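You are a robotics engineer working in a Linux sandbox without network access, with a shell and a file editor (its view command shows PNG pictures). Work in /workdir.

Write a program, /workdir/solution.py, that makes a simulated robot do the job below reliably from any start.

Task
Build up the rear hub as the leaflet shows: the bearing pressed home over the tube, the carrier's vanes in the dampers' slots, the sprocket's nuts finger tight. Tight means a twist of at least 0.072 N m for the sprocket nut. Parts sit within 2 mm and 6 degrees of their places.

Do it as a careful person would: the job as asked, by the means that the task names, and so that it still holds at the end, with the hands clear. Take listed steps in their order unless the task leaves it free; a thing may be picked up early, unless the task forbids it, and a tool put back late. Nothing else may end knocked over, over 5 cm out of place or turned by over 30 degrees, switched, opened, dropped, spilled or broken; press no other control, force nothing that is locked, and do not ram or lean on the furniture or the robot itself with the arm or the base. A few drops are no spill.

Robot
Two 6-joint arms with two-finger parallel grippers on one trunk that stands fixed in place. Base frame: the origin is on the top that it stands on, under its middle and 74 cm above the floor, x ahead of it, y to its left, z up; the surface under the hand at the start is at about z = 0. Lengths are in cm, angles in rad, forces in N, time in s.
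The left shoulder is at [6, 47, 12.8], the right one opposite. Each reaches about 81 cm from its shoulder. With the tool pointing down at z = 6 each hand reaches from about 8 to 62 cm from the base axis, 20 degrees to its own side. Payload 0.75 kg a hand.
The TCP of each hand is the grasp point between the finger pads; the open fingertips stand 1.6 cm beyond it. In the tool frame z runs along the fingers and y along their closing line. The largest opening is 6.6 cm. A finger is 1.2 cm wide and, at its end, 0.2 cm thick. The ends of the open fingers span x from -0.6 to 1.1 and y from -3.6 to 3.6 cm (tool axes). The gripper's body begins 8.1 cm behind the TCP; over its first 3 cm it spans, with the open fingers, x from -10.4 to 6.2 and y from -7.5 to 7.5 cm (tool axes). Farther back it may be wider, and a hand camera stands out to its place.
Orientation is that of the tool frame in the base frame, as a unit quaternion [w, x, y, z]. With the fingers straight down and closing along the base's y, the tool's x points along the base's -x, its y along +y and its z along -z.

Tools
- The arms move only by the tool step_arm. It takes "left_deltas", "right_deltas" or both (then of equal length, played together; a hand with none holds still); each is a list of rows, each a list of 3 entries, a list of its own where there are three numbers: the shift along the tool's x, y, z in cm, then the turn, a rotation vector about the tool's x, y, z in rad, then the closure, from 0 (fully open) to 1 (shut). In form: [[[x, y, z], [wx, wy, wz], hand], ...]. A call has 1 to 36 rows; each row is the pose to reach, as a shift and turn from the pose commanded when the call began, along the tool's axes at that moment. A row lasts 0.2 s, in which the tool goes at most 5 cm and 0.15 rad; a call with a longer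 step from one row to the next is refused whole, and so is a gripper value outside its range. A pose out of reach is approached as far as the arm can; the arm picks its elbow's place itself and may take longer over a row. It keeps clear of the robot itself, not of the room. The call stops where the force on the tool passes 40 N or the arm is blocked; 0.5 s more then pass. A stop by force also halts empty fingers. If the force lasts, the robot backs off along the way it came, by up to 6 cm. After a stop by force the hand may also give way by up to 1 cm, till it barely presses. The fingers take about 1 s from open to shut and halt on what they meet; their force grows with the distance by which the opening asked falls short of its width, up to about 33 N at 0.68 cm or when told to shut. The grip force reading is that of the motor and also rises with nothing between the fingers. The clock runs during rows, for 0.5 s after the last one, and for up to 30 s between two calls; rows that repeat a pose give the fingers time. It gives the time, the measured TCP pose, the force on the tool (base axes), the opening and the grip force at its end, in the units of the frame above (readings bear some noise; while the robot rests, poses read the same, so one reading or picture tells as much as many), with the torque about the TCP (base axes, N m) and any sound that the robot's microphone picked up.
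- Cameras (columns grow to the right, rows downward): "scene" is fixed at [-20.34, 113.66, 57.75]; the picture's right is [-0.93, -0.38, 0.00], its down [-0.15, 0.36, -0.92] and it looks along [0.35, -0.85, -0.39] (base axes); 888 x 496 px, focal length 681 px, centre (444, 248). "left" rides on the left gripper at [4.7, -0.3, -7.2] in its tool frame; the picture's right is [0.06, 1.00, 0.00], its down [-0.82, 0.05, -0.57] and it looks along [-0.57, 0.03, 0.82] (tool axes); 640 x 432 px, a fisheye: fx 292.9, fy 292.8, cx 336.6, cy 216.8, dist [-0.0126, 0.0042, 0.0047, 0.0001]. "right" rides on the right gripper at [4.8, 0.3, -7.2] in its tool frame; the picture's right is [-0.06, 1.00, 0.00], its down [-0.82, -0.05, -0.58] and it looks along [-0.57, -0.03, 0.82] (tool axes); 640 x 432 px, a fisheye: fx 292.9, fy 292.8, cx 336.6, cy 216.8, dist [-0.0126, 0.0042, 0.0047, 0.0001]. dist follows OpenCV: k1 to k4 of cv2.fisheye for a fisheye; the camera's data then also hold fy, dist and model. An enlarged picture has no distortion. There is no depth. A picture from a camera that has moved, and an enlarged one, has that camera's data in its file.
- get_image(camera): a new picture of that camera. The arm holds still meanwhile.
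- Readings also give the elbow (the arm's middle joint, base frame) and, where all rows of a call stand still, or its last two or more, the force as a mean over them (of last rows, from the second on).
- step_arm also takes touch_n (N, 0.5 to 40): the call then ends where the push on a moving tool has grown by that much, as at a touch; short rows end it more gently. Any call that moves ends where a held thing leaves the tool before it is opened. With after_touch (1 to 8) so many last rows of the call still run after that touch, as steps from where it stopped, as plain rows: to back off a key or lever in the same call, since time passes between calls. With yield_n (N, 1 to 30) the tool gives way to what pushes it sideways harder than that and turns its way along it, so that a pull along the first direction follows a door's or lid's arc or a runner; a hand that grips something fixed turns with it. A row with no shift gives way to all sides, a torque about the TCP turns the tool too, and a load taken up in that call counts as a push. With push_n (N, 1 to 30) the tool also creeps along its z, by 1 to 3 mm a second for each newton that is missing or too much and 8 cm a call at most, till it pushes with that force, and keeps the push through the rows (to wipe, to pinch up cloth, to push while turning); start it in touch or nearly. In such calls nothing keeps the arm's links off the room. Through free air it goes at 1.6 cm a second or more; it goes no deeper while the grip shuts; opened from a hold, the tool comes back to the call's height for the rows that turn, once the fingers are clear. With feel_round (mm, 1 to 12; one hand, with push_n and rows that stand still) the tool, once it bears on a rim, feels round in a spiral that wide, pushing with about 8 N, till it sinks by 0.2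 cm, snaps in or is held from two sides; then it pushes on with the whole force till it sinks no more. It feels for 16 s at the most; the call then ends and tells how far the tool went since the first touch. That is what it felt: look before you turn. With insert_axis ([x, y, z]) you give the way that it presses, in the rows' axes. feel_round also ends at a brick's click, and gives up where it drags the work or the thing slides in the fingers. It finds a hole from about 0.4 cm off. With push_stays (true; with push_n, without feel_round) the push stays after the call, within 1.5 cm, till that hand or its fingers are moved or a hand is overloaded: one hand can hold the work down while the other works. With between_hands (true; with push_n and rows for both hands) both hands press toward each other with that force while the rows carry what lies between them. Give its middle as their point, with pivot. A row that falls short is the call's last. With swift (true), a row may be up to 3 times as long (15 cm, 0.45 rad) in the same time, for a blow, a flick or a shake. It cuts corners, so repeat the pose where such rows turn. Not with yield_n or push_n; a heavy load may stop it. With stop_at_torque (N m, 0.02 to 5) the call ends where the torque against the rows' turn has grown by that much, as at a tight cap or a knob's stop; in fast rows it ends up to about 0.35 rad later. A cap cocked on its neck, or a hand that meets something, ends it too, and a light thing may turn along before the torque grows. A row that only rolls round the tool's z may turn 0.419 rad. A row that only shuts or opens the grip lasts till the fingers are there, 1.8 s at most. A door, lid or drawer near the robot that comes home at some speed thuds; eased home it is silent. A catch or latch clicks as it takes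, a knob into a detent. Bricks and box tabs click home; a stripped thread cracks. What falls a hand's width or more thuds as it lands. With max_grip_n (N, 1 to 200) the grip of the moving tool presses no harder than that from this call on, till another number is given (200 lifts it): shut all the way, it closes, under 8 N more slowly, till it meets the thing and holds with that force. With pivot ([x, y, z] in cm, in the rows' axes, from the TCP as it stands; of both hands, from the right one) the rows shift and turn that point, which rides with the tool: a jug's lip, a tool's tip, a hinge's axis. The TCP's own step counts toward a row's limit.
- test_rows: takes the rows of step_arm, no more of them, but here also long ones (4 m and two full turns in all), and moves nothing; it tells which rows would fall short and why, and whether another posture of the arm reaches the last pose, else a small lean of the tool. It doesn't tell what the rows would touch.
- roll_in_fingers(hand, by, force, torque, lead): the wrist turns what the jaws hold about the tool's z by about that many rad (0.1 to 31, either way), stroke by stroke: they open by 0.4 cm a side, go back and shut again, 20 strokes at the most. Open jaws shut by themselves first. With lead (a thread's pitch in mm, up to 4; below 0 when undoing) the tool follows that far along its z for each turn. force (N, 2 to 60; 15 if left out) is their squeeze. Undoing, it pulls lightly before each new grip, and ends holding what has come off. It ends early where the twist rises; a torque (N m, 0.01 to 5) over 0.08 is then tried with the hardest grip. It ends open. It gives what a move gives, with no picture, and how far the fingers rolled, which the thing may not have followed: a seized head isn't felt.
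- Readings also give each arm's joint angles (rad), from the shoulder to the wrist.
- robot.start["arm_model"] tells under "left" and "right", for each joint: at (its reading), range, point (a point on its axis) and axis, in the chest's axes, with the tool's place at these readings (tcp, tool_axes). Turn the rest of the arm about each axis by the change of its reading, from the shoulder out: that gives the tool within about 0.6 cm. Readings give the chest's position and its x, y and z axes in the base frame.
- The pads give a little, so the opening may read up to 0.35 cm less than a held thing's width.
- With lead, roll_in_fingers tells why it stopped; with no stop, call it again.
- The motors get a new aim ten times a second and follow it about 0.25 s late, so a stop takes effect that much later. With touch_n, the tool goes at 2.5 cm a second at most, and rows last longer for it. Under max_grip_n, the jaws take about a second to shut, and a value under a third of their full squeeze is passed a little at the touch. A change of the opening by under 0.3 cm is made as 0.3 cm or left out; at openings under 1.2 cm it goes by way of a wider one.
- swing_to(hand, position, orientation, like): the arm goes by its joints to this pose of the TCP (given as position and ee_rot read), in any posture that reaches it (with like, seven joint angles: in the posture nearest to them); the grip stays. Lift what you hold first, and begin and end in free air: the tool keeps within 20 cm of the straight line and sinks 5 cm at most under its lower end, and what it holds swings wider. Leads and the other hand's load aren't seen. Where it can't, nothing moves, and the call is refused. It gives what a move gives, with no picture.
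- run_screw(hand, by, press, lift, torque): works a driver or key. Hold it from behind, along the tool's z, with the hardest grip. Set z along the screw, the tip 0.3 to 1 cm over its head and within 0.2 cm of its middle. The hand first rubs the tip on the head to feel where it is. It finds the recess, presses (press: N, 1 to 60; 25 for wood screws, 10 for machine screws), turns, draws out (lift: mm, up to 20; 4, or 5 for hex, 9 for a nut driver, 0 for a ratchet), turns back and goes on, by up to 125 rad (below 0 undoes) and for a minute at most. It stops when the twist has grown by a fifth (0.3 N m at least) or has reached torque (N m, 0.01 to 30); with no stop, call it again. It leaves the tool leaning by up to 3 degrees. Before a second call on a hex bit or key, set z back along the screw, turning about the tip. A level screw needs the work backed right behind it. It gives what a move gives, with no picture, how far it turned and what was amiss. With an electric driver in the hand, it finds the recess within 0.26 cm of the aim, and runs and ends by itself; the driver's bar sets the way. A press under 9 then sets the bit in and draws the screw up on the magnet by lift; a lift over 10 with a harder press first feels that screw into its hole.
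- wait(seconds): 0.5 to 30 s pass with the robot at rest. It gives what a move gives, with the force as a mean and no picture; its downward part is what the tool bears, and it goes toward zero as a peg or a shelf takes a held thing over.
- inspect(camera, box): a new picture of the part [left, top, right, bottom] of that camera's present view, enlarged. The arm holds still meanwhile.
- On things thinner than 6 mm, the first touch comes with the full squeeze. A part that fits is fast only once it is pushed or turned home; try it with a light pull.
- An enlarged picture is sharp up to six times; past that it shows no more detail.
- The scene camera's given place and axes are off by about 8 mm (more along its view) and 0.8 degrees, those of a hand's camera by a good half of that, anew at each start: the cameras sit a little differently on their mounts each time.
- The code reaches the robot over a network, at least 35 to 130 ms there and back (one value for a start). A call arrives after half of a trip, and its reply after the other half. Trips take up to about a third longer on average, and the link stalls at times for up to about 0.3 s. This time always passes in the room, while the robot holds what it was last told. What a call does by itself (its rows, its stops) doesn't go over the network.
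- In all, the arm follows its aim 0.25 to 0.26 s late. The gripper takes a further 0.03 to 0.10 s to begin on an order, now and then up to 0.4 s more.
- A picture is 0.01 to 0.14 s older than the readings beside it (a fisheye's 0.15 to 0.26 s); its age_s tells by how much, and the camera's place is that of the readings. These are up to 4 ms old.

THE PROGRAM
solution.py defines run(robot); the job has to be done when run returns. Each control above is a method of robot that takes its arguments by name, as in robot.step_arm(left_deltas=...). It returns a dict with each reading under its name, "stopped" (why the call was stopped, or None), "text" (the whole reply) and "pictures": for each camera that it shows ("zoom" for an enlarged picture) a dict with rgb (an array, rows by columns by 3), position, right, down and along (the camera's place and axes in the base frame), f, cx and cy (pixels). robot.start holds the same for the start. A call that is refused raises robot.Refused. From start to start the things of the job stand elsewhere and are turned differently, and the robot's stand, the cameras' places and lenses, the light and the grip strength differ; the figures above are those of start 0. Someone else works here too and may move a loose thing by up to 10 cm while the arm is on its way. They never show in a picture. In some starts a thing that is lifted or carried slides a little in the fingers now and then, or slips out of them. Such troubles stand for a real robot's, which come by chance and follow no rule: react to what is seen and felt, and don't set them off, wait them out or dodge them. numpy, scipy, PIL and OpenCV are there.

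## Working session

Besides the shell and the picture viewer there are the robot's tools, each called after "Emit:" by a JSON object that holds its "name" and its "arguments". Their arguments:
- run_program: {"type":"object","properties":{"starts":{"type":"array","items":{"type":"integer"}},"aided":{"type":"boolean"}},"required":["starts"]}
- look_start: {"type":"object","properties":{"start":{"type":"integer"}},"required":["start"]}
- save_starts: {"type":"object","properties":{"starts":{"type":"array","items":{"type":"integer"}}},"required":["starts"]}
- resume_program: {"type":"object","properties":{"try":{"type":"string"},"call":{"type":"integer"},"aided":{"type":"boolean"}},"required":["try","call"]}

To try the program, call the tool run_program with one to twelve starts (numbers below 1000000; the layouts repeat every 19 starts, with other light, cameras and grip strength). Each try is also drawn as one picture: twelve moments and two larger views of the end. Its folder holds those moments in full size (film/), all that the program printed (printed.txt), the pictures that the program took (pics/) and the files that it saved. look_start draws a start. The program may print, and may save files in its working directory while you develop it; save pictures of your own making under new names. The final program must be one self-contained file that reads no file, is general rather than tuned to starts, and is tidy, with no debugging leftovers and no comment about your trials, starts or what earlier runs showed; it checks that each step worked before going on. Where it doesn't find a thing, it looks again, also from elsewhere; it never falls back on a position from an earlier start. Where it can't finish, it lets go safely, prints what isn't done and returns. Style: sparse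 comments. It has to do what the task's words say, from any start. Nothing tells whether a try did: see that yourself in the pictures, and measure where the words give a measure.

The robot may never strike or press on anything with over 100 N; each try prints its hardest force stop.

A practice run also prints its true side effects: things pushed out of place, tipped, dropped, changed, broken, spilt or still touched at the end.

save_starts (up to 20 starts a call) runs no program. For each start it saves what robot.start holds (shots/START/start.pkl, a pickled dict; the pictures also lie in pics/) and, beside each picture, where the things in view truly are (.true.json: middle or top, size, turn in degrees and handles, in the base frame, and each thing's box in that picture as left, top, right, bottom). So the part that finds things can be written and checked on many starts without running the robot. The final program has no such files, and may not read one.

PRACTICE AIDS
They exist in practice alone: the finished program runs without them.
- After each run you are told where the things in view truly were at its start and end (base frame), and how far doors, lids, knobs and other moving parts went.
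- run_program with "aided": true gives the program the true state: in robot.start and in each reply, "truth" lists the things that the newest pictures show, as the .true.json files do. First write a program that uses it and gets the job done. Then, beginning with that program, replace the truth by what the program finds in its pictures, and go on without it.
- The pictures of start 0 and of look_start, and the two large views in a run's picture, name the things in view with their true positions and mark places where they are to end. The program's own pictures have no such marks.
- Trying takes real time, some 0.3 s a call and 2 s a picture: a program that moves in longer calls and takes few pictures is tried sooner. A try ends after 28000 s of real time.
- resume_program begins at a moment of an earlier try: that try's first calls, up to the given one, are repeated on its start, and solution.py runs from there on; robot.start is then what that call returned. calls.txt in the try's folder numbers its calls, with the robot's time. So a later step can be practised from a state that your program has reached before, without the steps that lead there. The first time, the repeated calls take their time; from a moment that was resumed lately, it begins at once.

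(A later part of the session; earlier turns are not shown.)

```bash
cd /workdir && cat src/a_geom.py src/b_view.py
```

```text
"""Builds up a rear hub: tube, bearing, four dampers, carrier, sprocket, four nuts. Lengths in cm."""
from collections import Counter
from contextlib import suppress
from functools import cache, cached_property

import cv2
import numpy as np
from scipy import ndimage, sparse
from scipy.optimize import least_squares
from scipy.spatial.transform import Rotation

PI, UP = np.pi, np.array([0.0, 0.0, 1.0])
norm, inv = np.linalg.norm, np.linalg.inv


# ---------------------------------------------------------------- geometry

def rot(vector):
    return cv2.Rodrigues(np.array(vector, float))[0]


def unit(vectors):
    return vectors / (norm(vectors, axis=-1, keepdims=True) + 1e-12)


def tipping(up, most=PI):
    """The shortest turn that takes the z axis to a direction, or so much of it."""
    return rot(unit(np.array([-up[1], up[0] + 1e-9, 0])) * min(np.arctan2(norm(up[:2]), up[2]), most))


def rotvec(R):
    return Rotation.from_matrix(R[:3, :3]).as_rotvec()


def frame(p=(0, 0, 0), R=None):
    T = np.eye(4)
    T[:3, 3] = p
    if R is not None:
        T[:3, :3] = R
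    return T


def upright(x=0.0, y=0.0, z=0.0, yaw=0.0):
    return frame((x, y, z), rot((0, 0, yaw)))


def nudge(d):
    return frame(d[3:], rot(d[:3]))


def offset(A, B):
    """Turn and shift that take frame A to frame B, in A's axes."""
    D = inv(A) @ B
    return np.r_[rotvec(D), D[:3, 3]]


def put(T, points):
    return np.asarray(points, float) @ T[:3, :3].T + T[:3, 3]


def wrap(angle, period=2 * PI):
    return (angle + period / 2) % period - period / 2


def heading(T):
    return np.arctan2(T[1, 0], T[0, 0])


def tilt(T):
    return np.arccos(min(1.0, T[2, 2]))


def levelled(T, z=None):
    return upright(T[0, 3], T[1, 3], T[2, 3] if z is None else z, heading(T))


def apart(A, B):
    return norm(A[:2, 3] - B[:2, 3])


def polar(r, angle):
    return np.array([r * np.cos(angle), r * np.sin(angle)])


def off_segment(points, a, b):
    """How far points of the plane lie from the segment a-b."""
    d = b - a
    t = np.clip(((points - a) * d).sum(-1) / ((d * d).sum(-1) + 1e-9), 0, 1)
    return norm(points - a - t[..., None] * d, axis=-1)


def motions(T):
    """Takes a small turn and shift given in a frame at T to the same motion in the frame that T is given in."""
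    R = T[:3, :3]
    return np.block([[R, np.zeros((3, 3))], [np.cross(T[:3, 3], R.T).T, R]])


def raised(T, dz, along=UP):
    return frame(dz * along) @ T


def at_height(T, z):
    return raised(T, z - T[2, 3])


def turned(T, n):
    return [T @ upright(yaw=2 * PI * k / n) for k in range(n)]


# ---------------------------------------------------------------- shapes of the parts

def arc(r, z, n, centre=(0, 0), span=PI):
    a = ((np.arange(n) + 0.5) / n * 2 - 1) * span
    return np.c_[centre[0] + r * np.cos(a), centre[1] + r * np.sin(a), 0 * a + z, -np.sin(a), np.cos(a), 0 * a]


def drum(r, height, centre=(0, 0)):
    return np.vstack([arc(r, z, 16, centre)[:, :3] for z in (0, height)])


def line(a, b, n):
    a, b = np.array(a, float), np.array(b, float)
    along = a + ((np.arange(n) + 0.5) / n)[:, None] * (b - a)
    return np.c_[along, np.tile((b - a) / norm(b - a), (n, 1))]


def around(edges, n, first=0.0):
    E = np.vstack(edges)
    turns = [rot((0, 0, first + 2 * PI * i / n)) for i in range(n)]
    return [np.c_[E[:, :3] @ R.T, E[:, 3:] @ R.T] for R in turns]


def edge_kind(tangents):
    """Which of eight directions an edge runs in."""
    return np.rint(np.arctan2(tangents[..., 1], tangents[..., 0]) / PI * 8 + 4).astype(int) % 8


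def even_directions(n):
    z, a = 1 - (2 * np.arange(n) + 1) / n, np.arange(n) * PI * (3 - 5 ** 0.5)
    return np.c_[(np.sqrt(1 - z * z) * polar(1, a)).T, z]


DIRECTIONS = even_directions(400)


class Shape:
    """Edge samples (place, tangent), cylinders along z that show by their outline, and maps of the top and the
    underside. Fold 0 is round; a reversible shape is the same upside down."""
    CELL, VOXEL = 0.04, 0.1

    def __init__(self, name, fold, radius, height, edges, top=lambda x, y, r: 0 * r, under=lambda x, y, r: 0 * r,
                 posts=(), turns=1, reversible=False):
        self.name, self.fold, self.radius, self.height, self.reversible = name, fold, radius, height, reversible
        self.middle, self.extent = np.array([0, 0, height / 2]), np.hypot(radius, height / 2)
        self.edges, self.posts, self.grain = np.vstack(edges), posts, max(self.extent / 9, 0.14)
        self.turns = np.arange(turns) * 2 * PI / max(fold, 1) / turns
        self.half = int(radius / self.CELL) + 6
        x, y = np.meshgrid(*[np.arange(-self.half, self.half + 1) * self.CELL] * 2, indexing='ij')
        self.top = cv2.erode(top(x, y, np.hypot(x, y)).astype(np.float32), None)
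        self.under = cv2.dilate(under(x, y, np.hypot(x, y)).astype(np.float32), None)
        plan = self.showing(np.array([0, 0, 60]))
        self.level, self.detail = np.percentile(plan[:, 2], 65), len(plan)

    def samples(self, eye):
        edges = [self.edges]
        for centre, r, z0, z1, n in self.posts:
            d = eye[:2] - centre
            if norm(d) > 1.5 * r:
                for side in (-1, 1):
                    xy = centre + polar(r, np.arctan2(d[1], d[0]) + side * np.arccos(r / norm(d)))
                    edges.append(line((*xy, z0), (*xy, z1), n))
        return np.vstack(edges)

    def contains(self, P, skin=0.0):
        i, j = np.moveaxis(np.clip(np.rint(P[..., :2] / self.CELL).astype(int) + self.half, 0, 2 * self.half), -1, 0)
        return (P[..., 2] < self.top[i, j] - skin) & (P[..., 2] > self.under[i, j] + skin)

    def hides(self, points, eye):
        ray = unit(eye - points)
        faces = ((0, self.height) - points[:, 2:]) / (ray[:, 2:] + 1e-9)
        nearest = ((self.middle - points) * ray).sum(1)
        first = np.maximum(np.maximum(faces.min(1), nearest - self.extent), 0.12)
        last = np.maximum(np.minimum(faces.max(1), nearest + self.extent), first)
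        t = first[:, None] + (last - first)[:, None] * np.linspace(0, 1, 28) ** 1.5
        return self.contains(points[:, None] + ray[:, None] * t[..., None], 0.07).any(1)

    def showing(self, eye):
        E = self.samples(eye)
        return E[~self.hides(E[:, :3], eye)]

    @cached_property
    def aspects(self):
        """For each of the DIRECTIONS, evenly spread samples of the edges that show from there, about the middle."""
        aspects = []
        for direction in DIRECTIONS:
            E, plane = self.showing(self.middle + 25 * direction) - np.r_[self.middle, 0, 0, 0], tipping(direction)[:, :2]
            keys = np.c_[np.rint(E[:, :3] @ plane / self.grain), edge_kind(E[:, 3:] @ plane) // 2]
            distinct = np.unique(keys, axis=0, return_index=True)[1]
            aspects.append(E[distinct[np.linspace(0, len(distinct) - 1, 80).astype(int)]])
        return np.array(aspects)

    @cached_property
    def attitudes(self):
        """Rotations that cover every way the shape can lie."""
        ups = DIRECTIONS[DIRECTIONS[:, 2] > -0.05] if self.reversible else DIRECTIONS
        return np.array([tipping(up) @ rot((0, 0, turn)) for up in ups for turn in self.turns[::1 + (len(self.turns) > 3)]])

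    @cached_property
    def distances(self):
        across, along = (np.arange(-n, n + 1) * self.VOXEL for n in (np.array([self.radius, self.height / 2]) + 0.3) // self.VOXEL)
        solid = self.contains(np.stack(np.meshgrid(across, across, along, indexing='ij'), -1) + self.middle)
        return (ndimage.distance_transform_edt(~solid) - ndimage.distance_transform_edt(solid) + solid - 0.5) * self.VOXEL

    def gap(self, points):
        """How far points lie outside the shape; below zero, inside it."""
        half = np.array(self.distances.shape) // 2
        cells = (points - self.middle) / self.VOXEL
        within = np.clip(cells, -half, half)
        near = ndimage.map_coordinates(self.distances, (within + half).T, order=1)
        beyond = norm(cells - within, axis=1) * self.VOXEL
        return np.where(beyond > 0, np.hypot(near, beyond), near)


BOSS_TOP, SEAT, RIM, POCKET = 7.05, 5.85, 6.0, 4.6
PLATE, STEP, STUD_TOP, BOLT_CIRCLE = 2.3, 3.1, 4.4, 4.5
STUDS = [polar(BOLT_CIRCLE, PI / 4 + k * PI / 2) for k in range(4)]
CARRIER_SEAT, NUT_FLATS, NUT_TRAVEL, THREAD_LEAD, DAMPER_AXIS = 5.4, 1.2, 0.75, 0.125, 3.85
DAMPER_BLOCK = np.array([(-1.36, 0.5), (1.87, 0.5), (1.6, 1.82), (1.03, 3.0), (0.42, 3.8), (-1.83, 1.56)])


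def off_stud(x, y):
    return np.hypot(abs(x) - STUDS[0][0], abs(y) - STUDS[0][1])


def make_hub():
    edges = [arc(6.4, RIM, 72), arc(5.79, RIM, 72), arc(2.4, BOSS_TOP, 40), arc(1.95, BOSS_TOP, 36),
             arc(0.945, 5.7, 24), arc(1.1, SEAT, 16), arc(1.88, SEAT, 20), arc(7.2, 4.41, 72), arc(5.79, POCKET, 40)]
    edges += around([line((2.6, s, 5.94), (5.6, s, 5.94), 8) for s in (-0.245, 0.245)], 4, PI / 4)
    edges += around([arc(0.16, 4.41, 4, (6.82, 0))], 20)

    def relief(x, y, r):
        rib = np.minimum(abs(x - y), abs(x + y)) < 0.35
        return np.select([r < 0.95, r < 1.9, r < 2.4, (r < 5.8) & rib, r < 5.8, r < 6.4, r < 7.2],
                         [1, SEAT, BOSS_TOP, 5.95, POCKET, RIM, 4.4], 0)
    return Shape('hub', 4, 7.2, BOSS_TOP, edges, relief, turns=12)


def make_tube():
    edges = [arc(r, 2.4 + end * z, n) for r, z, n in ((0.595, 2.4, 24), (0.725, 2.4, 16), (0.825, 2.3, 24)) for end in (-1, 1)]
    return Shape('tube', 0, 0.825, 4.8, edges, lambda x, y, r: ((r > 0.6) & (r < 0.825)) * 4.72,
                 posts=[(np.zeros(2), 0.825, 0.2, 4.6, 16)], reversible=True)


def make_bearing():
    rings = ((1.545, 0.6, 48), (0.888, 0.6, 36), (1.84, 0.52, 36), (0.595, 0.51, 20))
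    edges = [arc(r, 0.6 + face * z, n) for r, z, n in rings for face in (-1, 1)]
    return Shape('bearing', 0, 1.85, 1.2, edges, lambda x, y, r: ((r > 0.6) & (r < 1.85)) * 1.15,
                 posts=[(np.zeros(2), 1.84, 0.15, 1.05, 4)], reversible=True)


def make_damper():
    edges = []
    sides = list(zip(DAMPER_BLOCK, np.roll(DAMPER_BLOCK, -1, 0)))
    for flip in ((1, 1), (1, -1)):
        for a, b in sides:
            trim = 0.15 * (b - a) / norm(b - a)
            edges += [line((*(a + trim) * flip, z), (*(b - trim) * flip, z), int(norm(b - a) * 3.5) + 1)
                      for z in ((2.33,) if a[1] == b[1] else (0.06, 2.33))]
            edges.append(line((*a * flip, 0.2), (*a * flip, 2.2), 4))
    edges += [line((x, -0.45, 0.06), (x, 0.45, 0.06), 6) for x in (-1.05, 1.5)]

    def relief(x, y, r):
        block = np.all([(b[0] - a[0]) * (abs(y) - a[1]) > (b[1] - a[1]) * (x - a[0]) for a, b in sides], 0)
        return np.select([block, (abs(y) < 0.6) & (x > -1.05) & (x < 1.5)], [2.35, 0.4], 0)
    return Shape('damper', 1, 3.9, 2.4, edges, relief, turns=48)


def make_carrier():
    edges = [arc(6.4, PLATE - 0.1, 90), arc(6.4, 0.63, 72), arc(2.71, STEP, 32), arc(2.85, PLATE + 0.02, 32),
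             arc(1.7, 4.6, 32), arc(1.8, STEP, 24), arc(0.63, 4.6, 24)]
    edges += [arc(r, z, 12, c) for c in STUDS for r, z in ((0.29, STUD_TOP), (0.39, PLATE))]
    vane = [line((2.95, y, z), (5.25, y, z), 7) for y in (-0.39, 0.39) for z in (0.03, 1.7)]
    vane += [line((x, -0.3, 0.03), (x, 0.3, 0.03), 2) for x in (2.85, 5.35)]
    edges += around(vane, 4) + [arc(5.7, 0.6, 72), arc(5.7, 1.7, 40), arc(0.62, 1.7, 20)]
    posts = [(c, 0.39, PLATE + 0.1, STUD_TOP - 0.15, 9) for c in STUDS] + [(np.zeros(2), 1.8, STEP, 4.5, 5)]

    def relief(x, y, r):
        return np.select([r < 0.63, r < 1.8, r < 2.85, off_stud(x, y) < 0.39, r < 6.4],
                         [2, 4.55, STEP - 0.05, STUD_TOP - 0.05, PLATE - 0.05], 0)

    def under(x, y, r):
        return np.select([(np.minimum(abs(x), abs(y)) < 0.4) & (r > 2.85) & (r < 5.35), r > 5.7], [0, 0.6], 1.7)
    return Shape('carrier', 4, 6.4, 4.6, edges, relief, under, posts, turns=12)


def make_sprocket():
    edges, w = [], 0.417
    for z, n in ((0.6, 2), (0.0, 1)):
        window = [arc(4.03, z, 4 * n, span=w), arc(5.98, z, 6 * n, span=w)]
        window += [line((*polar(4.1, s), z), (*polar(5.9, s), z), 3 * n) for s in (-w, w)]
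        edges += [arc(2.895, z, 24 * n)] + around(window, 4) + [arc(0.455, z, 6 * n, c) for c in STUDS]
    edges += around([line((7.21, 0.29 * s, 0.6), (7.55, 0.11 * s, 0.6), 1) for s in (-1, 1)], 36)
    edges += around([line((6.905, -0.05, 0.6), (6.905, 0.05, 0.6), 1)], 36, PI / 36)

    def relief(x, y, r):
        a = np.arctan2(y, x)
        window = (abs(wrap(a, PI / 2)) < w) & (r > 4.03) & (r < 5.98)
        rim = 6.9 + 0.7 * np.clip(1.15 - abs(wrap(a, PI / 18)) / 0.062, 0, 1)
        return ((r > 2.9) & (r < rim) & ~window & (off_stud(x, y) > 0.455)) * 0.6
    return Shape('sprocket', 4, 7.6, 0.6, edges, relief, turns=20, reversible=True)


def make_nut():
    edges = [arc(0.428, 1.04, 30), arc(0.41, 0, 20), arc(0.845, 0.18, 26), arc(0.845, 0.02, 20)]
    edges += around([line((0.65, -0.32, 1.04), (0.65, 0.32, 1.04), 6), line((0.65, 0.375, 0.3), (0.65, 0.375, 1), 4)], 6)

    def relief(x, y, r):
        return np.select([r < 0.43, r * np.cos(wrap(np.arctan2(y, x), PI / 3)) < 0.65, r < 0.85], [0, 1.05, 0.2], 0)
    return Shape('nut', 6, 0.85, 1.05, edges, relief, turns=3)


def make_leaflet():
    def at(slope, y):
        return -9.65 + 0.5 * slope, y, 0.5 + 0.866 * slope
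    edges = [line(at(s, -21), at(s, 21), 40) for s in (0, 29.7)] + [line(at(0, y), at(29.7, y), 30) for y in (-21, 21)]
    edges += [line(at(s, -20), at(s, 20), 20) for s in (9.7, 18.3)]
    edges += [line(at(1.15, y), at(26.75, y), 15) for y in (-6.65, 6.65)]
    return Shape('leaflet', 1, 1, 26.5, edges)


HUB, TUBE, BEARING, DAMPER = make_hub(), make_tube(), make_bearing(), make_damper()
CARRIER, SPROCKET, NUT, LEAFLET = make_carrier(), make_sprocket(), make_nut(), make_leaflet()
STAND = Shape('stand', 0, 6.8, 2.2, [arc(6.8, 2.2, 8)], lambda x, y, r: (r < 6.8) * 2.2)


# ---------------------------------------------------------------- pictures

class View:
    """One picture. Poses in it are in the camera's frame; `told` is where the camera is said to be."""

    def __init__(self, picture):
        self.rgb = picture['rgb']
        self.size = np.array(self.rgb.shape[1::-1])
        self.f = np.array([picture['f'], picture.get('fy', picture['f'])])
        self.centre = np.array([picture['cx'], picture['cy']]) - 0.5
        self.dist = picture['dist'] if picture.get('model') == 'fisheye' else None
        U, _, V = np.linalg.svd(np.array([picture['right'], picture['down'], picture['along']]).T)
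        self.told = self.pose = frame(picture['position'], U @ V)
        tone = np.sqrt(self.rgb.astype(np.float32))
        self.tone = cv2.GaussianBlur(tone * float(180 / max(np.percentile(tone[::8, ::8], 75), 6)), (0, 0), 0.9)
        self.marked = (cv2.Sobel(self.tone, -1, 1, 0) ** 2 + cv2.Sobel(self.tone, -1, 0, 1) ** 2).sum(2) > 60 ** 2
        self.free = np.ones(self.rgb.shape[:2], np.uint8)
        if self.dist is not None:
            v, u = np.indices(self.free.shape)
            self.free[np.hypot(u - self.centre[0], v - self.centre[1]) > 1.06 * self.f[0]] = 0

    def pixels(self, P):
        if self.dist is None:
            return P[..., :2] / np.maximum(P[..., 2:], 0.1) * self.f + self.centre
        r = norm(P[..., :2], axis=-1, keepdims=True) + 1e-9
        theta = np.minimum(np.arctan2(r, P[..., 2:]), 1.5)
        return P[..., :2] / r * theta * np.polyval([*self.dist[::-1], 1], theta ** 2) * self.f + self.centre

    def rays(self, uv):
        xy = (np.asarray(uv, float) - self.centre) / self.f
        if self.dist is not None:
            r = theta = norm(xy, axis=-1, keepdims=True) + 1e-9
            for _ in range(4):
                theta = r / np.polyval([*self.dist[::-1], 1], theta ** 2)
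            return np.concatenate([xy / r * np.sin(theta), np.cos(theta)], -1)
        return np.concatenate([xy, np.ones_like(xy[..., :1])], -1)

    def shows(self, uv):
        i = np.clip(np.rint(uv).astype(int), 0, self.size - 1)
        return (uv > 3).all(-1) & (uv < self.size - 4).all(-1) & (self.free[i[..., 1], i[..., 0]] > 0)

    def area(self, points, margin=0):
        """The pixels that the hull of these points covers."""
        mask, points = np.zeros_like(self.free), points[points[:, 2] > 0.5]
        if len(points) > 2:
            hull = cv2.convexHull(np.clip(self.pixels(points), -3000, 3000).astype(np.int32))
            cv2.fillConvexPoly(mask, hull, 1)
            cv2.polylines(mask, [hull], True, 1, 2 * margin + 1)
        return mask > 0

    def block(self, points):
        self.free[self.area(points, 3)] = 0

    def rule_out(self, shape, C, others):
        """Masks the edges of a known shape, so that no other can claim them."""
        E = self.unhidden(shape, C, shape.samples(inv(C)[:3, 3]), others)
        dashes = put(C, E[:, None, :3] + E[:, None, 3:] * np.array([[-1], [1]]) * min(0.3, shape.radius / 8))
        cv2.polylines(self.free, np.rint(self.pixels(dashes)).clip(-3000, 3000).astype(np.int32), False, 0, 3)

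    def marks(self, points):
        """How many pixels of sharp edges show within the hull of these points; the bare table has next to none."""
        return int((self.area(points) & self.marked & (self.free > 0)).sum())

    def busy(self, points, radius):
        """Whether sharp edges show within a radius of each of these points of the base frame."""
        P = put(inv(self.pose), points)
        uv = self.pixels(P)
        u, v = np.clip(uv.astype(int), 0, self.size - 1).T
        away = cv2.distanceTransform((~self.marked | (self.free == 0)).astype(np.uint8), cv2.DIST_L2, 3)
        return self.shows(uv) & (away[v, u] * P[:, 2] < radius * self.f[0])

    def clues(self, z, step, least):
        """The squares of a level grid in which the picture shows something."""
        rays = self.rays(np.argwhere(self.marked & (self.free > 0))[:, ::-1]) @ self.pose[:3, :3].T
        rays, eye = rays[rays[:, 2] < -0.6 * norm(rays, axis=1)], self.pose[:3, 3]
        squares = np.rint((eye[:2] + rays[:, :2] * (z - eye[2]) / rays[:, 2:]) / step) @ (1, 1j)
        squares, counts = np.unique(squares, return_counts=True)
        return [(s.real * step, s.imag * step) for s in squares[counts >= least]]

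    @staticmethod
    def unhidden(shape, C, E, others):
        for other, D in [(shape, C), *others]:
            E = E[~other.hides(put(inv(D) @ C, E[:, :3]), inv(D)[:3, 3])]
        return E

    def outline(self, shape, C, others=()):
        """The visible edge samples of a shape at C: places on the shape, pixels, unit normals."""
        E = shape.samples(inv(C)[:3, 3])
        E = self.unhidden(shape, C, E[self.shows(self.pixels(put(C, E[:, :3])))], others)
        uv = self.pixels(put(C, E[:, :3]))
        t = self.pixels(put(C, E[:, :3] + 0.01 * E[:, 3:])) - uv
        t /= norm(t, axis=1)[:, None] + 1e-12
        return E[:, :3], uv, t[:, ::-1] * (-1, 1)

    def edges(self, uv, normal, reach):
        """For each sample, how far along its normal the likeliest edge lies, and how strong it is."""
        k = np.arange(-int(2 * reach + 2), int(2 * reach + 2) + 1.0)
        profile = 0
        for side in (-1.5, 0, 1.5):
            q = uv[:, None] + normal[:, None] * k[:, None] + side * normal[:, None, ::-1] * (1, -1)
            profile = profile + cv2.remap(self.tone, q.astype(np.float32), None, cv2.INTER_LINEAR,
                                          borderMode=cv2.BORDER_REPLICATE) / 3
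        g = norm(profile[:, 2:] - profile[:, :-2], axis=2)
        a, b, c, k = g[:, :-2], g[:, 1:-1], g[:, 2:], k[2:-2]
        merit = np.minimum(b, 25) ** 0.7 * ((b > a) & (b >= c)) * np.exp(-0.5 * (k / reach) ** 2)
        i, j = np.arange(len(g)), merit.argmax(1)
        a, b, c = a[i, j], b[i, j], c[i, j]
        shift = k[j] + np.clip(0.5 * (a - c) / np.minimum(a - 2 * b + c, -1e-6), -1, 1)
        return shift, np.clip((b - 3) / 9, 0, 1) * (merit[i, j] > 0)

    def measure(self, shape, C, others, reach):
        """For each sample that shows: how it moves with a turn and shift of the shape, and its edge's offset and strength."""
        P, uv, normal = self.outline(shape, C, others)
        if not len(P):
            return np.zeros((0, 8))
        g = np.stack([((self.pixels(put(C, P + 0.01 * e)) - uv) * normal).sum(1) / 0.01 for e in np.eye(3)], 1)
        return np.column_stack([np.cross(P, g), g, *self.edges(uv, normal, reach)])

    def fit(self, shape, C, sigma, others=(), reaches=(7, 5, 3, 2, 1.5)):
        return settle(lambda D, reach: self.measure(shape, D, others, reach), C, sigma, reaches)

    def seek(self, shape, C, spread, turns=(0.0,), others=(), count=2):
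        """The likeliest poses within `spread` of C, found by sliding the outline over the picture seen square on."""
        eye = inv(C)[:3, 3]
        cell = max(min(0.2, shape.radius / 11), norm(eye) / self.f[0], spread / 170)
        n, outlines = int(np.ceil(spread / cell)), []
        for turn in turns:
            T = upright(yaw=turn)
            E = self.unhidden(shape, C @ T, shape.samples(put(inv(T), eye)), others)
            ends = [put(T, P) - eye for P in (E[:, :3], E[:, :3] + 0.01 * E[:, 3:])]
            a, b = (eye[:2] + P[:, :2] * (shape.level - eye[2]) / np.minimum(P[:, 2:], -1) for P in ends)
            near = norm(a, axis=1) < shape.radius + 2 * shape.height + 3
            outlines.append(np.c_[edge_kind(b - a), np.rint(a / cell).astype(int)][near])
        m = max(abs(outline[:, 1:]).max(initial=1) for outline in outlines)
        maps = self.edge_maps(C @ upright(z=shape.level), cell, n + m)
        votes = np.zeros((len(turns), 2 * n + 1, 2 * n + 1), np.float32)
        for tally, outline in zip(votes, outlines):
            for kind, u, v in outline + (0, m, m):
                tally += maps[kind, v:v + 2 * n + 1, u:u + 2 * n + 1]
            tally /= len(outline) + 5
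        best, found = votes.max(0), []
        for _ in range(count):
            v, u = np.unravel_index(best.argmax(), best.shape)
            found.append(C @ upright((u - n) * cell, (v - n) * cell, 0, turns[votes[:, v, u].argmax()]))
            cv2.circle(best, (int(u), int(v)), max(3, int(min(spread / 5, shape.radius / 2) / cell)), -1e6, -1)
        return found

    def votes(self, shape, spots):
        """How well the edges of a shape show, for each of its attitudes (rows) and each spot for its middle (columns)."""
        spots = put(inv(self.pose), spots)
        centre = (spots.min(0) + spots.max(0)) / 2
        C, distance = frame(centre, tipping(-centre)), norm(centre)

        def cells(P):
            return np.rint(P[..., :2] / (1 - P[..., 2:] / distance) / shape.grain).astype(int)
        R = (self.pose @ C)[:3, :3].T @ shape.attitudes
        E = shape.aspects[(R[:, 2] @ DIRECTIONS.T).argmax(1)]
        outlines, along = cells(E[..., :3] @ R.transpose(0, 2, 1)), E[..., 3:] @ R.transpose(0, 2, 1)
        places, which = np.unique(cells(put(inv(C), spots)), axis=0, return_inverse=True)
        m, n = abs(outlines).max(), abs(places).max()
        maps = self.edge_maps(C, shape.grain, n + m, 3)
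        patches = np.array([maps[:, v:v + 2 * m + 1, u:u + 2 * m + 1].ravel() for u, v in places + n], np.float32)
        index = np.ravel_multi_index((edge_kind(along), outlines[..., 1] + m, outlines[..., 0] + m), (8, 2 * m + 1, 2 * m + 1))
        picks = sparse.csr_matrix((np.ones(index.size, np.float32), index.ravel(), np.arange(len(R) + 1) * index.shape[1]),
                                  (len(R), patches.shape[1]))
        return (picks @ patches.T)[:, which.ravel()] / index.shape[1]

    def edge_maps(self, C, cell, n, fine=1):
        """How clearly an edge of each of eight directions shows, over a square of the plane of C."""
        size = (2 * n + 1) * fine
        steps = (np.arange(2 * size) + 0.5 - size) * cell / fine / 2
        uv = self.pixels(C[:3, 3] + steps[:, None, None] * C[:3, 1] + steps[:, None] * C[:3, 0]).astype(np.float32)
        flat, free = (cv2.resize(cv2.remap(image, uv, None, cv2.INTER_LINEAR), (size, size), interpolation=cv2.INTER_AREA)
                      for image in (self.tone, self.free.astype(np.float32)))
        gx, gy = cv2.Sobel(flat, -1, 1, 0) / 8, cv2.Sobel(flat, -1, 0, 1) / 8
        xx, xy, yy = (gx * gx).sum(2), (gx * gy).sum(2), (gy * gy).sum(2)
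        power = np.array([xx * c * c + 2 * xy * c * s + yy * s * s for c, s in polar(1, np.arange(8) * PI / 8).T.tolist()])
        top = power.max(0) + 1e-6
        maps = (power / top) ** 2 / (1 + 5 / np.sqrt(top)) * (free > 0.99)
        maps = maps.reshape(8, 2 * n + 1, fine, 2 * n + 1, fine).max((2, 4))
        return np.array([cv2.GaussianBlur(m, (0, 0), 0.7) for m in maps - 0.7 * maps.mean(0)])


class Match:
    def __init__(self, pose, score, samples, info):
        self.pose, self.score, self.samples, self.info = pose, score, samples, info


def settle(measure, expected, sigma, reaches):
    """Settles a shape's edges on those of the pictures, with `expected` +- `sigma` as what is known before."""
    sigma = np.diag(sigma) if np.ndim(sigma) == 1 else sigma
    pose, prior = expected, inv(sigma @ sigma.T)
    for reach in reaches:
        rows = measure(pose, reach)
        if len(rows) < 12:
            return Match(pose, 0.0, 0, prior * 0)
        J, shift, strength, step, known = rows[:, :6], rows[:, 6], rows[:, 7], np.zeros(6), offset(pose, expected)
        for scale in (1.0, 0.6, 0.35, 0.3):
            w = strength / (1 + ((shift - J @ step) / (scale * reach)) ** 2) / (0.25 + 0.004 * len(rows))
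            info = J.T @ (J * w[:, None])
            step = np.linalg.solve(info + prior, J.T @ (w * shift) + prior @ known)
        pose = pose @ nudge(step)
    agree = strength * np.exp(-0.5 * ((shift - J @ step) / 0.9) ** 2)
    return Match(pose, float(agree.mean()), len(rows), info)
```

```bash
cd /workdir && cat src/c_kin.py src/d_arm.py src/e_cal.py
```

```text
# ---------------------------------------------------------------- the arms
# A "hand" frame has its origin between the fingertips, z up along the fingers, x away from the camera.

TIP = frame((0, 0, 1.6), np.diag([-1.0, 1.0, -1.0]))


def about_y(a):
    c, s = np.cos(a), np.sin(a)
    return np.array([[c, 0, s], [0, 1, 0], [-s, 0, c]])


def about_z(a):
    c, s = np.cos(a), np.sin(a)
    return np.array([[c, -s, 0], [s, c, 0], [0, 0, 1]])


def leaning(angle, towards=0.0):
    """The fingers point that far from straight down, towards a heading."""
    return frame(R=about_z(towards) @ about_y(-angle) @ about_z(-towards))


def finger_edges(width):
    edges = []
    for s in (-1, 1):
        y = width / 2 - 0.01
        edges += [line((-0.72, s * y, 0), (0.08, s * y, 0), 10),
                  line((0.216, s * (y + 0.01), 0.1), (1.453, s * (y + 0.357), 3.5), 24),
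                  line((-0.861, s * (y + 0.259), 0.2), (-1.323, s * (y + 1.273), 2.5), 20)]
    return Shape('fingers', 1, 1.5, 0.0, edges)


def finger_body(width, side):
    corners = [(-0.9, 0, 0), (0.2, 0, 0), (-0.9, 0.2, 0), (0.2, 0.2, 0), (2.2, 0.55, 5.5), (-1.3, 0.3, 2.5),
               (-1.4, 1.35, 2.5), (-1.9, 2.9, 5.5), (-1.9, 0.55, 5.5), (2.2, 3.5, 5.5)]
    return (np.array(corners) + (0, width / 2, 0)) * (1, side, 1)


class Linkage:
    """Joints: waist, upper arm from upright, elbow, forearm roll, wrist bend, wrist roll."""
    LOW = np.array([-2.9, -1.2, 0.5, -1.5, 0.25, -2.85])
    HIGH = np.array([2.9, 1.35, 2.85, 1.5, 2.13, 2.85])

    def __init__(self, model, chest):
        points = np.array(model['point'])
        self.shoulder = points[1] + chest
        self.upper, self.fore = norm(points[3] - points[1]), norm(points[5] - points[3])
        self.palm = norm(model['tcp'] - points[5]) + TIP[2, 3]

    def hand(self, q):
        waist = about_z(q[0])
        fore = waist @ about_y(q[1] + q[2])
        R = fore @ about_z(q[3]) @ about_y(q[4]) @ about_z(q[5])
        p = self.upper * (waist @ about_y(q[1]))[:, 2] + self.fore * fore[:, 2] + self.palm * R[:, 2]
        return frame(self.shoulder + p, R @ TIP[:3, :3])

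    def joints(self, H):
        w = H[:3, 3] + self.palm * H[:3, 2] - self.shoulder
        a, b = self.upper, self.fore
        elbow = np.arccos(np.clip((w @ w - a * a - b * b) / (2 * a * b), -1, 1))
        waist = np.arctan2(w[1], w[0])
        upper = np.arctan2(norm(w[:2]), w[2]) - np.arctan2(b * np.sin(elbow), a + b * np.cos(elbow))
        R = (about_z(waist) @ about_y(upper + elbow)).T @ H[:3, :3] @ TIP[:3, :3]
        return np.array([waist, upper, elbow, np.arctan2(R[1, 2], R[0, 2]), np.arccos(np.clip(R[2, 2], -1, 1)),
                         np.arctan2(R[2, 1], -R[2, 0])])

    def course(self, H):
        """Bearing, range and height from the shoulder, then lean and twist: blends of these stay in reach."""
        d = H[:3, 3] - self.shoulder
        bearing = np.arctan2(d[1], d[0])
        R = about_z(-bearing) @ H[:3, :3]
        lean = np.array([-R[1, 2], R[0, 2], 0]) / np.sinc(tilt(R) / PI)
        return np.array([bearing, norm(d[:2]), d[2], lean[0], lean[1], heading(rot(-lean) @ R)])

    def on_course(self, c):
        return frame(self.shoulder + (*polar(c[1], c[0]), c[2]), about_z(c[0]) @ rot((c[3], c[4], 0)) @ about_z(c[5]))


class Hitch(Exception):
    """Something didn't go as planned, and the step has to be tried afresh."""


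class Unclear(Hitch):
    """A picture doesn't show how a part sits in the fingers."""


class Missing(Hitch):
    """A search of the whole table has not found a part."""


class Arm:
    """One arm, steered by where its hand truly is: the joints' zero errors and their play are allowed for."""
    PLAY = np.array([2.5, 12, 7.5, 2, 2, 2]) / 1000
    STIFFNESS = np.array([400, 370, 250, 100, 100, 100])
    OPEN = 6.6

    def __init__(self, robot, side):
        self.robot, self.side = robot, side
        self.links = Linkage(robot.start['arm_model'][side], robot.start['chest position'])
        self.zero, self.slack, self.closure = np.zeros(6), np.zeros(6), 0.0
        self.load = self.grip = self.held = None
        self.parked, self.sounds = False, ''
        self.note(robot.start)
        self.lens = View(robot.start['pictures'][side])
        self.mount = self.nominal_mount = inv(self.hand) @ self.lens.told
        self.finger_matches = []

    def note(self, reply):
        w, x, y, z = reply[self.side + '_ee_rot']
        tool = frame(reply[self.side + '_position'], Rotation.from_quat([x, y, z, w]).as_matrix())
        self.q = self.links.joints(tool @ TIP)
        self.width, self.push = reply[self.side + '_width'], reply[self.side + '_contact_force'][2]
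        self.twist, self.stopped = reply[self.side + '_moment'][2], reply.get('stopped')
        self.sounds += str(reply.get('heard') or '')

    @property
    def hand(self):
        return self.links.hand(self.q + self.zero)

    @property
    def height(self):
        return self.hand[2, 3]

    @property
    def hold(self):
        """The grip as it is now, with any sliding of the load."""
        return Grip(inv(self.held), self.grip.width, self.grip.opening)

    def camera(self, q):
        return self.links.hand(q + self.zero) @ self.mount

    def reaches(self, H):
        q = self.links.joints(H) - self.zero
        return bool(((q > self.links.LOW) & (q < self.links.HIGH)).all())

    def bearing(self, T):
        return np.arctan2(*(T[:2, 3] - self.links.shoulder[:2])[::-1])

    def span(self, T):
        return norm(T[:2, 3] - self.links.shoulder[:2])

    def aloft(self, inward, span, lean=0.0):
        """A pose high over the table, swung that far from straight ahead towards the other arm."""
        return self.links.on_course([-np.sign(self.links.shoulder[1]) * inward, span, 11.5, 0, -lean, 0])

    def path(self, start, goal, pace):
        a, b = self.links.course(start), self.links.course(goal)
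        d = b - a
        travel = norm([d[0] * max(a[1], b[1]), d[1], d[2]])
        turn = norm(d[3:5]) + abs(d[0] + d[5])
        n = max(travel / pace, turn / 0.13)
        ramp = np.r_[0.35, 0.7] if n > 3 else np.zeros(0)
        steps = np.r_[ramp, np.ones(int(np.ceil(max(n - 2 * ramp.sum(), 1)))), ramp[::-1]]
        return [self.links.on_course(a + d * t) for t in np.cumsum(steps) / steps.sum()]

    def send(self, rows, may_stop=False, **options):
        rows = [[list(map(float, r[3:])), list(map(float, r[:3])), float(self.closure)] for r in rows]
        self.note(self.robot.step_arm(**{self.side + '_deltas': rows}, **options))
        if self.stopped:
            self.slack = np.zeros(6)
        if self.load and self.width < max(self.grip.width - 0.6, self.grip.width / 2):
            lost, self.load = self.load, None
            lost.lose(self.hand @ self.held)
            raise Hitch(f'the {lost.shape.name} slipped out of the fingers')
        if self.stopped and not may_stop:
            raise Hitch(self.stopped)

    def follow(self, poses, hold=1):
        """Plays hand poses as rows, each joint being led by its play in the direction that it moves."""
        poses = list(poses)
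        while poses:
            before = latest = self.q
            slack, rows = self.slack, []
            origin = last = self.links.hand(before + slack) @ TIP
            while poses and len(rows) < 28:
                aim = self.links.joints(poses.pop(0)) - self.zero
                moves = abs(aim - latest) > self.PLAY / 5 + 0.0005
                slack, latest = np.where(moves, np.sign(aim - latest) * self.PLAY, slack), np.where(moves, aim, latest)
                step = offset(last, self.links.hand(aim + slack) @ TIP)
                n = int(max(norm(step[:3]) / 0.145, norm(step[3:]) / 4.7)) + 1
                rows += [offset(origin, last @ nudge(step * (k + 1) / n)) for k in range(n)]
                last = last @ nudge(step)
            self.send((rows + rows[-1:] * hold)[:36])
            moved = abs(self.q - before) > 0.003
            self.slack = np.where(moved, slack, np.clip(aim + slack - self.q, -self.PLAY, self.PLAY))

    def move(self, *goals, pace=4.0, hold=1):
        poses = [self.hand]
        for goal in goals:
            poses += self.path(poses[-1], goal, pace)
        self.follow(poses[1:], hold)

    def rise(self, dz, pace=1.5, along=UP):
        self.move(raised(self.hand, dz, along), pace=pace)

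    def line_up(self, goal, point=(0, 0, 0), along=UP):
        """Comes down to just over the goal, so that every large joint ends turning one way, and trims the rest."""
        self.move(frame((*polar(0.65, self.bearing(goal) + PI / 2), 0)) @ raised(goal, 2.6, along), pace=3, hold=0)
        self.move(raised(goal, 1.7, along), raised(goal, 0.7, along), pace=0.5)
        for trims in range(7):
            H = self.hand
            here = put(H, point)
            over = here[2] - put(goal, point)[2]
            miss = put(raised(goal, over, along), point) - here
            if norm(miss) < 0.05 and over < 0.45 or trims == 6:
                break
            bend = np.clip(miss[:2] @ polar(1, self.bearing(H)), -0.15, 0.15) / self.links.palm
            trimmed = frame(here + miss) @ leaning(bend, self.bearing(H)) @ frame(-here) @ H
            self.move(raised(trimmed, -0.4 * max(over, 0), along), pace=0.5)
        if norm(miss) > 0.25:
            raise Hitch('the hand does not get to its place')

    def lower(self, z, step=0.45, along=UP):
        """Goes down to a height in short steps, and stops early where it touches something."""
        least = self.push
        for _ in range(int((self.height - z) / step) + 6):
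            left = self.height - z
            if left < 0.08 or self.push > least + 3.5:
                return
            least = min(least + 0.7, self.push)
            self.rise(-min(step, left - 0.1 * (left > 0.4)), 0.4, along)

    def bear(self, force, rows):
        """Leads the joints by as much as they give under a straight downward push of this force."""
        before, slack, tip = self.q, self.slack, self.links.hand(self.q)[2, 3]
        levers = np.array([tip - self.links.hand(before + 1e-4 * e)[2, 3] for e in np.eye(6)]) * 100
        lead = force * levers / self.STIFFNESS
        origin = self.links.hand(before + slack) @ TIP
        aims = [before + slack + (lead - slack) * min(k / rows, 1) for k in range(1, rows + 3)]
        self.send([offset(origin, self.links.hand(aim) @ TIP) for aim in aims], may_stop=True)
        if not self.stopped:
            self.slack = lead + before - self.q

    def feel_round(self):
        """Bearing lightly on a rim, circles till the held part sinks."""
        down = -(self.hand @ TIP)[2, :3]
        self.send([np.zeros(6)] * 2, may_stop=True, push_n=5, feel_round=3, insert_axis=down.tolist())

    def roll(self, angle, pace, **options):
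        n = int(abs(angle) / pace) + 1
        self.send([np.r_[0, 0, angle * min(k / n, 1), 0, 0, 0] for k in range(1, n + 3)], **options)

    def set_opening(self, width):
        self.closure = np.clip(1 - width / self.OPEN, 0, 1)

    def jaws(self, width):
        self.set_opening(width)
        self.send([np.zeros(6)])

    def look(self, points=None, box=(176, 0, 496, 320)):
        """An enlarged picture, of these places if any are given, with the fingers masked."""
        if points is not None:
            uv = self.lens.pixels(put(inv(self.camera(self.q)), points))
            low, high = uv.min(0), uv.max(0)
            half = np.clip((high - low).max() / 2, 54, 214)
            middle = np.clip((low + high) / 2, half, self.lens.size - half)
            box = [*(middle - half), *(middle + half)]
        view = View(self.robot.inspect(camera=self.side, box=[int(v) for v in box])['pictures']['zoom'])
        view.arm, view.q, view.pose = self, self.q, self.camera(self.q)
        view.load = self.load and (self.load.shape, inv(self.mount) @ self.held)
        for side in (-1, 1) if self.finger_matches else ():
            view.block(put(inv(self.mount), finger_body(self.width, side)))
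        return view

    def find_mount(self):
        """Finds how the camera sits on the hand from pictures of the fingers."""
        views = []
        for width in (1.0, 3.6, self.OPEN):
            self.jaws(width)
            views.append((self.look(box=(186, 70, 486, 370)), finger_edges(self.width)))
        view, shape = views[1]
        starts = [C for depth in (-1.4, -0.7, 0, 0.7, 1.4)
                  for C in view.seek(shape, frame((0, 0, depth)) @ inv(self.nominal_mount), 1.6)]
        tries = [[v.fit(s, C, [0.015] * 3 + [0.5] * 3, reaches=(12, 8, 5, 3, 2, 1.5)) for v, s in views]
                 for C in starts]
        best = max(tries, key=lambda matches: sum(m.score for m in matches))
        if min(m.score for m in best) < 0.45:
            raise Hitch('the fingers do not show clearly')
        info = sum(m.info for m in best) + np.diag([4e3] * 3 + [1] * 3)
        pull = sum(m.info @ offset(best[1].pose, m.pose) for m in best)
        self.mount, self.finger_matches = inv(best[1].pose @ nudge(np.linalg.solve(info, pull))), best


def weight(info, turn, shift):
    """Root of a match's information, capped by what the shapes and the arm's model are good for."""
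    covariance = inv(info + 1e-6 * np.eye(6)) + np.diag([turn ** 2] * 3 + [shift ** 2] * 3)
    return np.linalg.cholesky(inv(covariance)).T


def calibrate(arms, sightings):
    """Finds the joints' zero errors and the cameras' mounts from (view, thing, match) of things at rest.

    Returns the sightings that agree with the result."""
    things = list({id(t): t for _, t, _ in sightings}.values())
    rests = [t.pose for t in things]
    usual = np.r_[0.012, 0.005, 0.005, 0.045, 0.045, 0.045, [0.009] * 3, 0.5, 0.5, 1.0]
    weights = [weight(m.info, 0.002, 0.03) for _, _, m in sightings]
    finger_weights = [[weight(m.info, 0.003, 0.03) for m in arm.finger_matches] for arm in arms]

    def misfit(x):
        out = []
        for arm, own, roots in zip(arms, x[:12 * len(arms)].reshape(-1, 12), finger_weights):
            arm.zero, arm.mount = own[:6], arm.nominal_mount @ nudge(own[6:])
            out += [own / usual] + [W @ offset(m.pose, inv(arm.mount)) for m, W in zip(arm.finger_matches, roots)]
        for thing, rest, own in zip(things, rests, x[12 * len(arms):].reshape(-1, 3)):
            thing.pose = rest @ upright(own[0], own[1], 0, own[2])
        for (view, thing, match), W in zip(sightings, weights):
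            miss = offset(match.pose, inv(view.arm.camera(view.q)) @ thing.pose)
            miss[2] = wrap(miss[2], 2 * PI / thing.shape.fold)
            out.append(W @ miss)
        return np.concatenate(out)

    x = np.concatenate([np.r_[arm.zero, offset(arm.nominal_mount, arm.mount)] for arm in arms]
                       + [np.zeros(3 * len(things))])
    x = least_squares(misfit, x, loss='soft_l1', x_scale='jac', max_nfev=25).x
    x = least_squares(misfit, x, loss='cauchy', f_scale=2.5, x_scale='jac', max_nfev=15).x
    misses = norm(misfit(x)[-6 * len(sightings):].reshape(-1, 6), axis=1)
    return [sighting for sighting, miss in zip(sightings, misses) if miss < 9]
```

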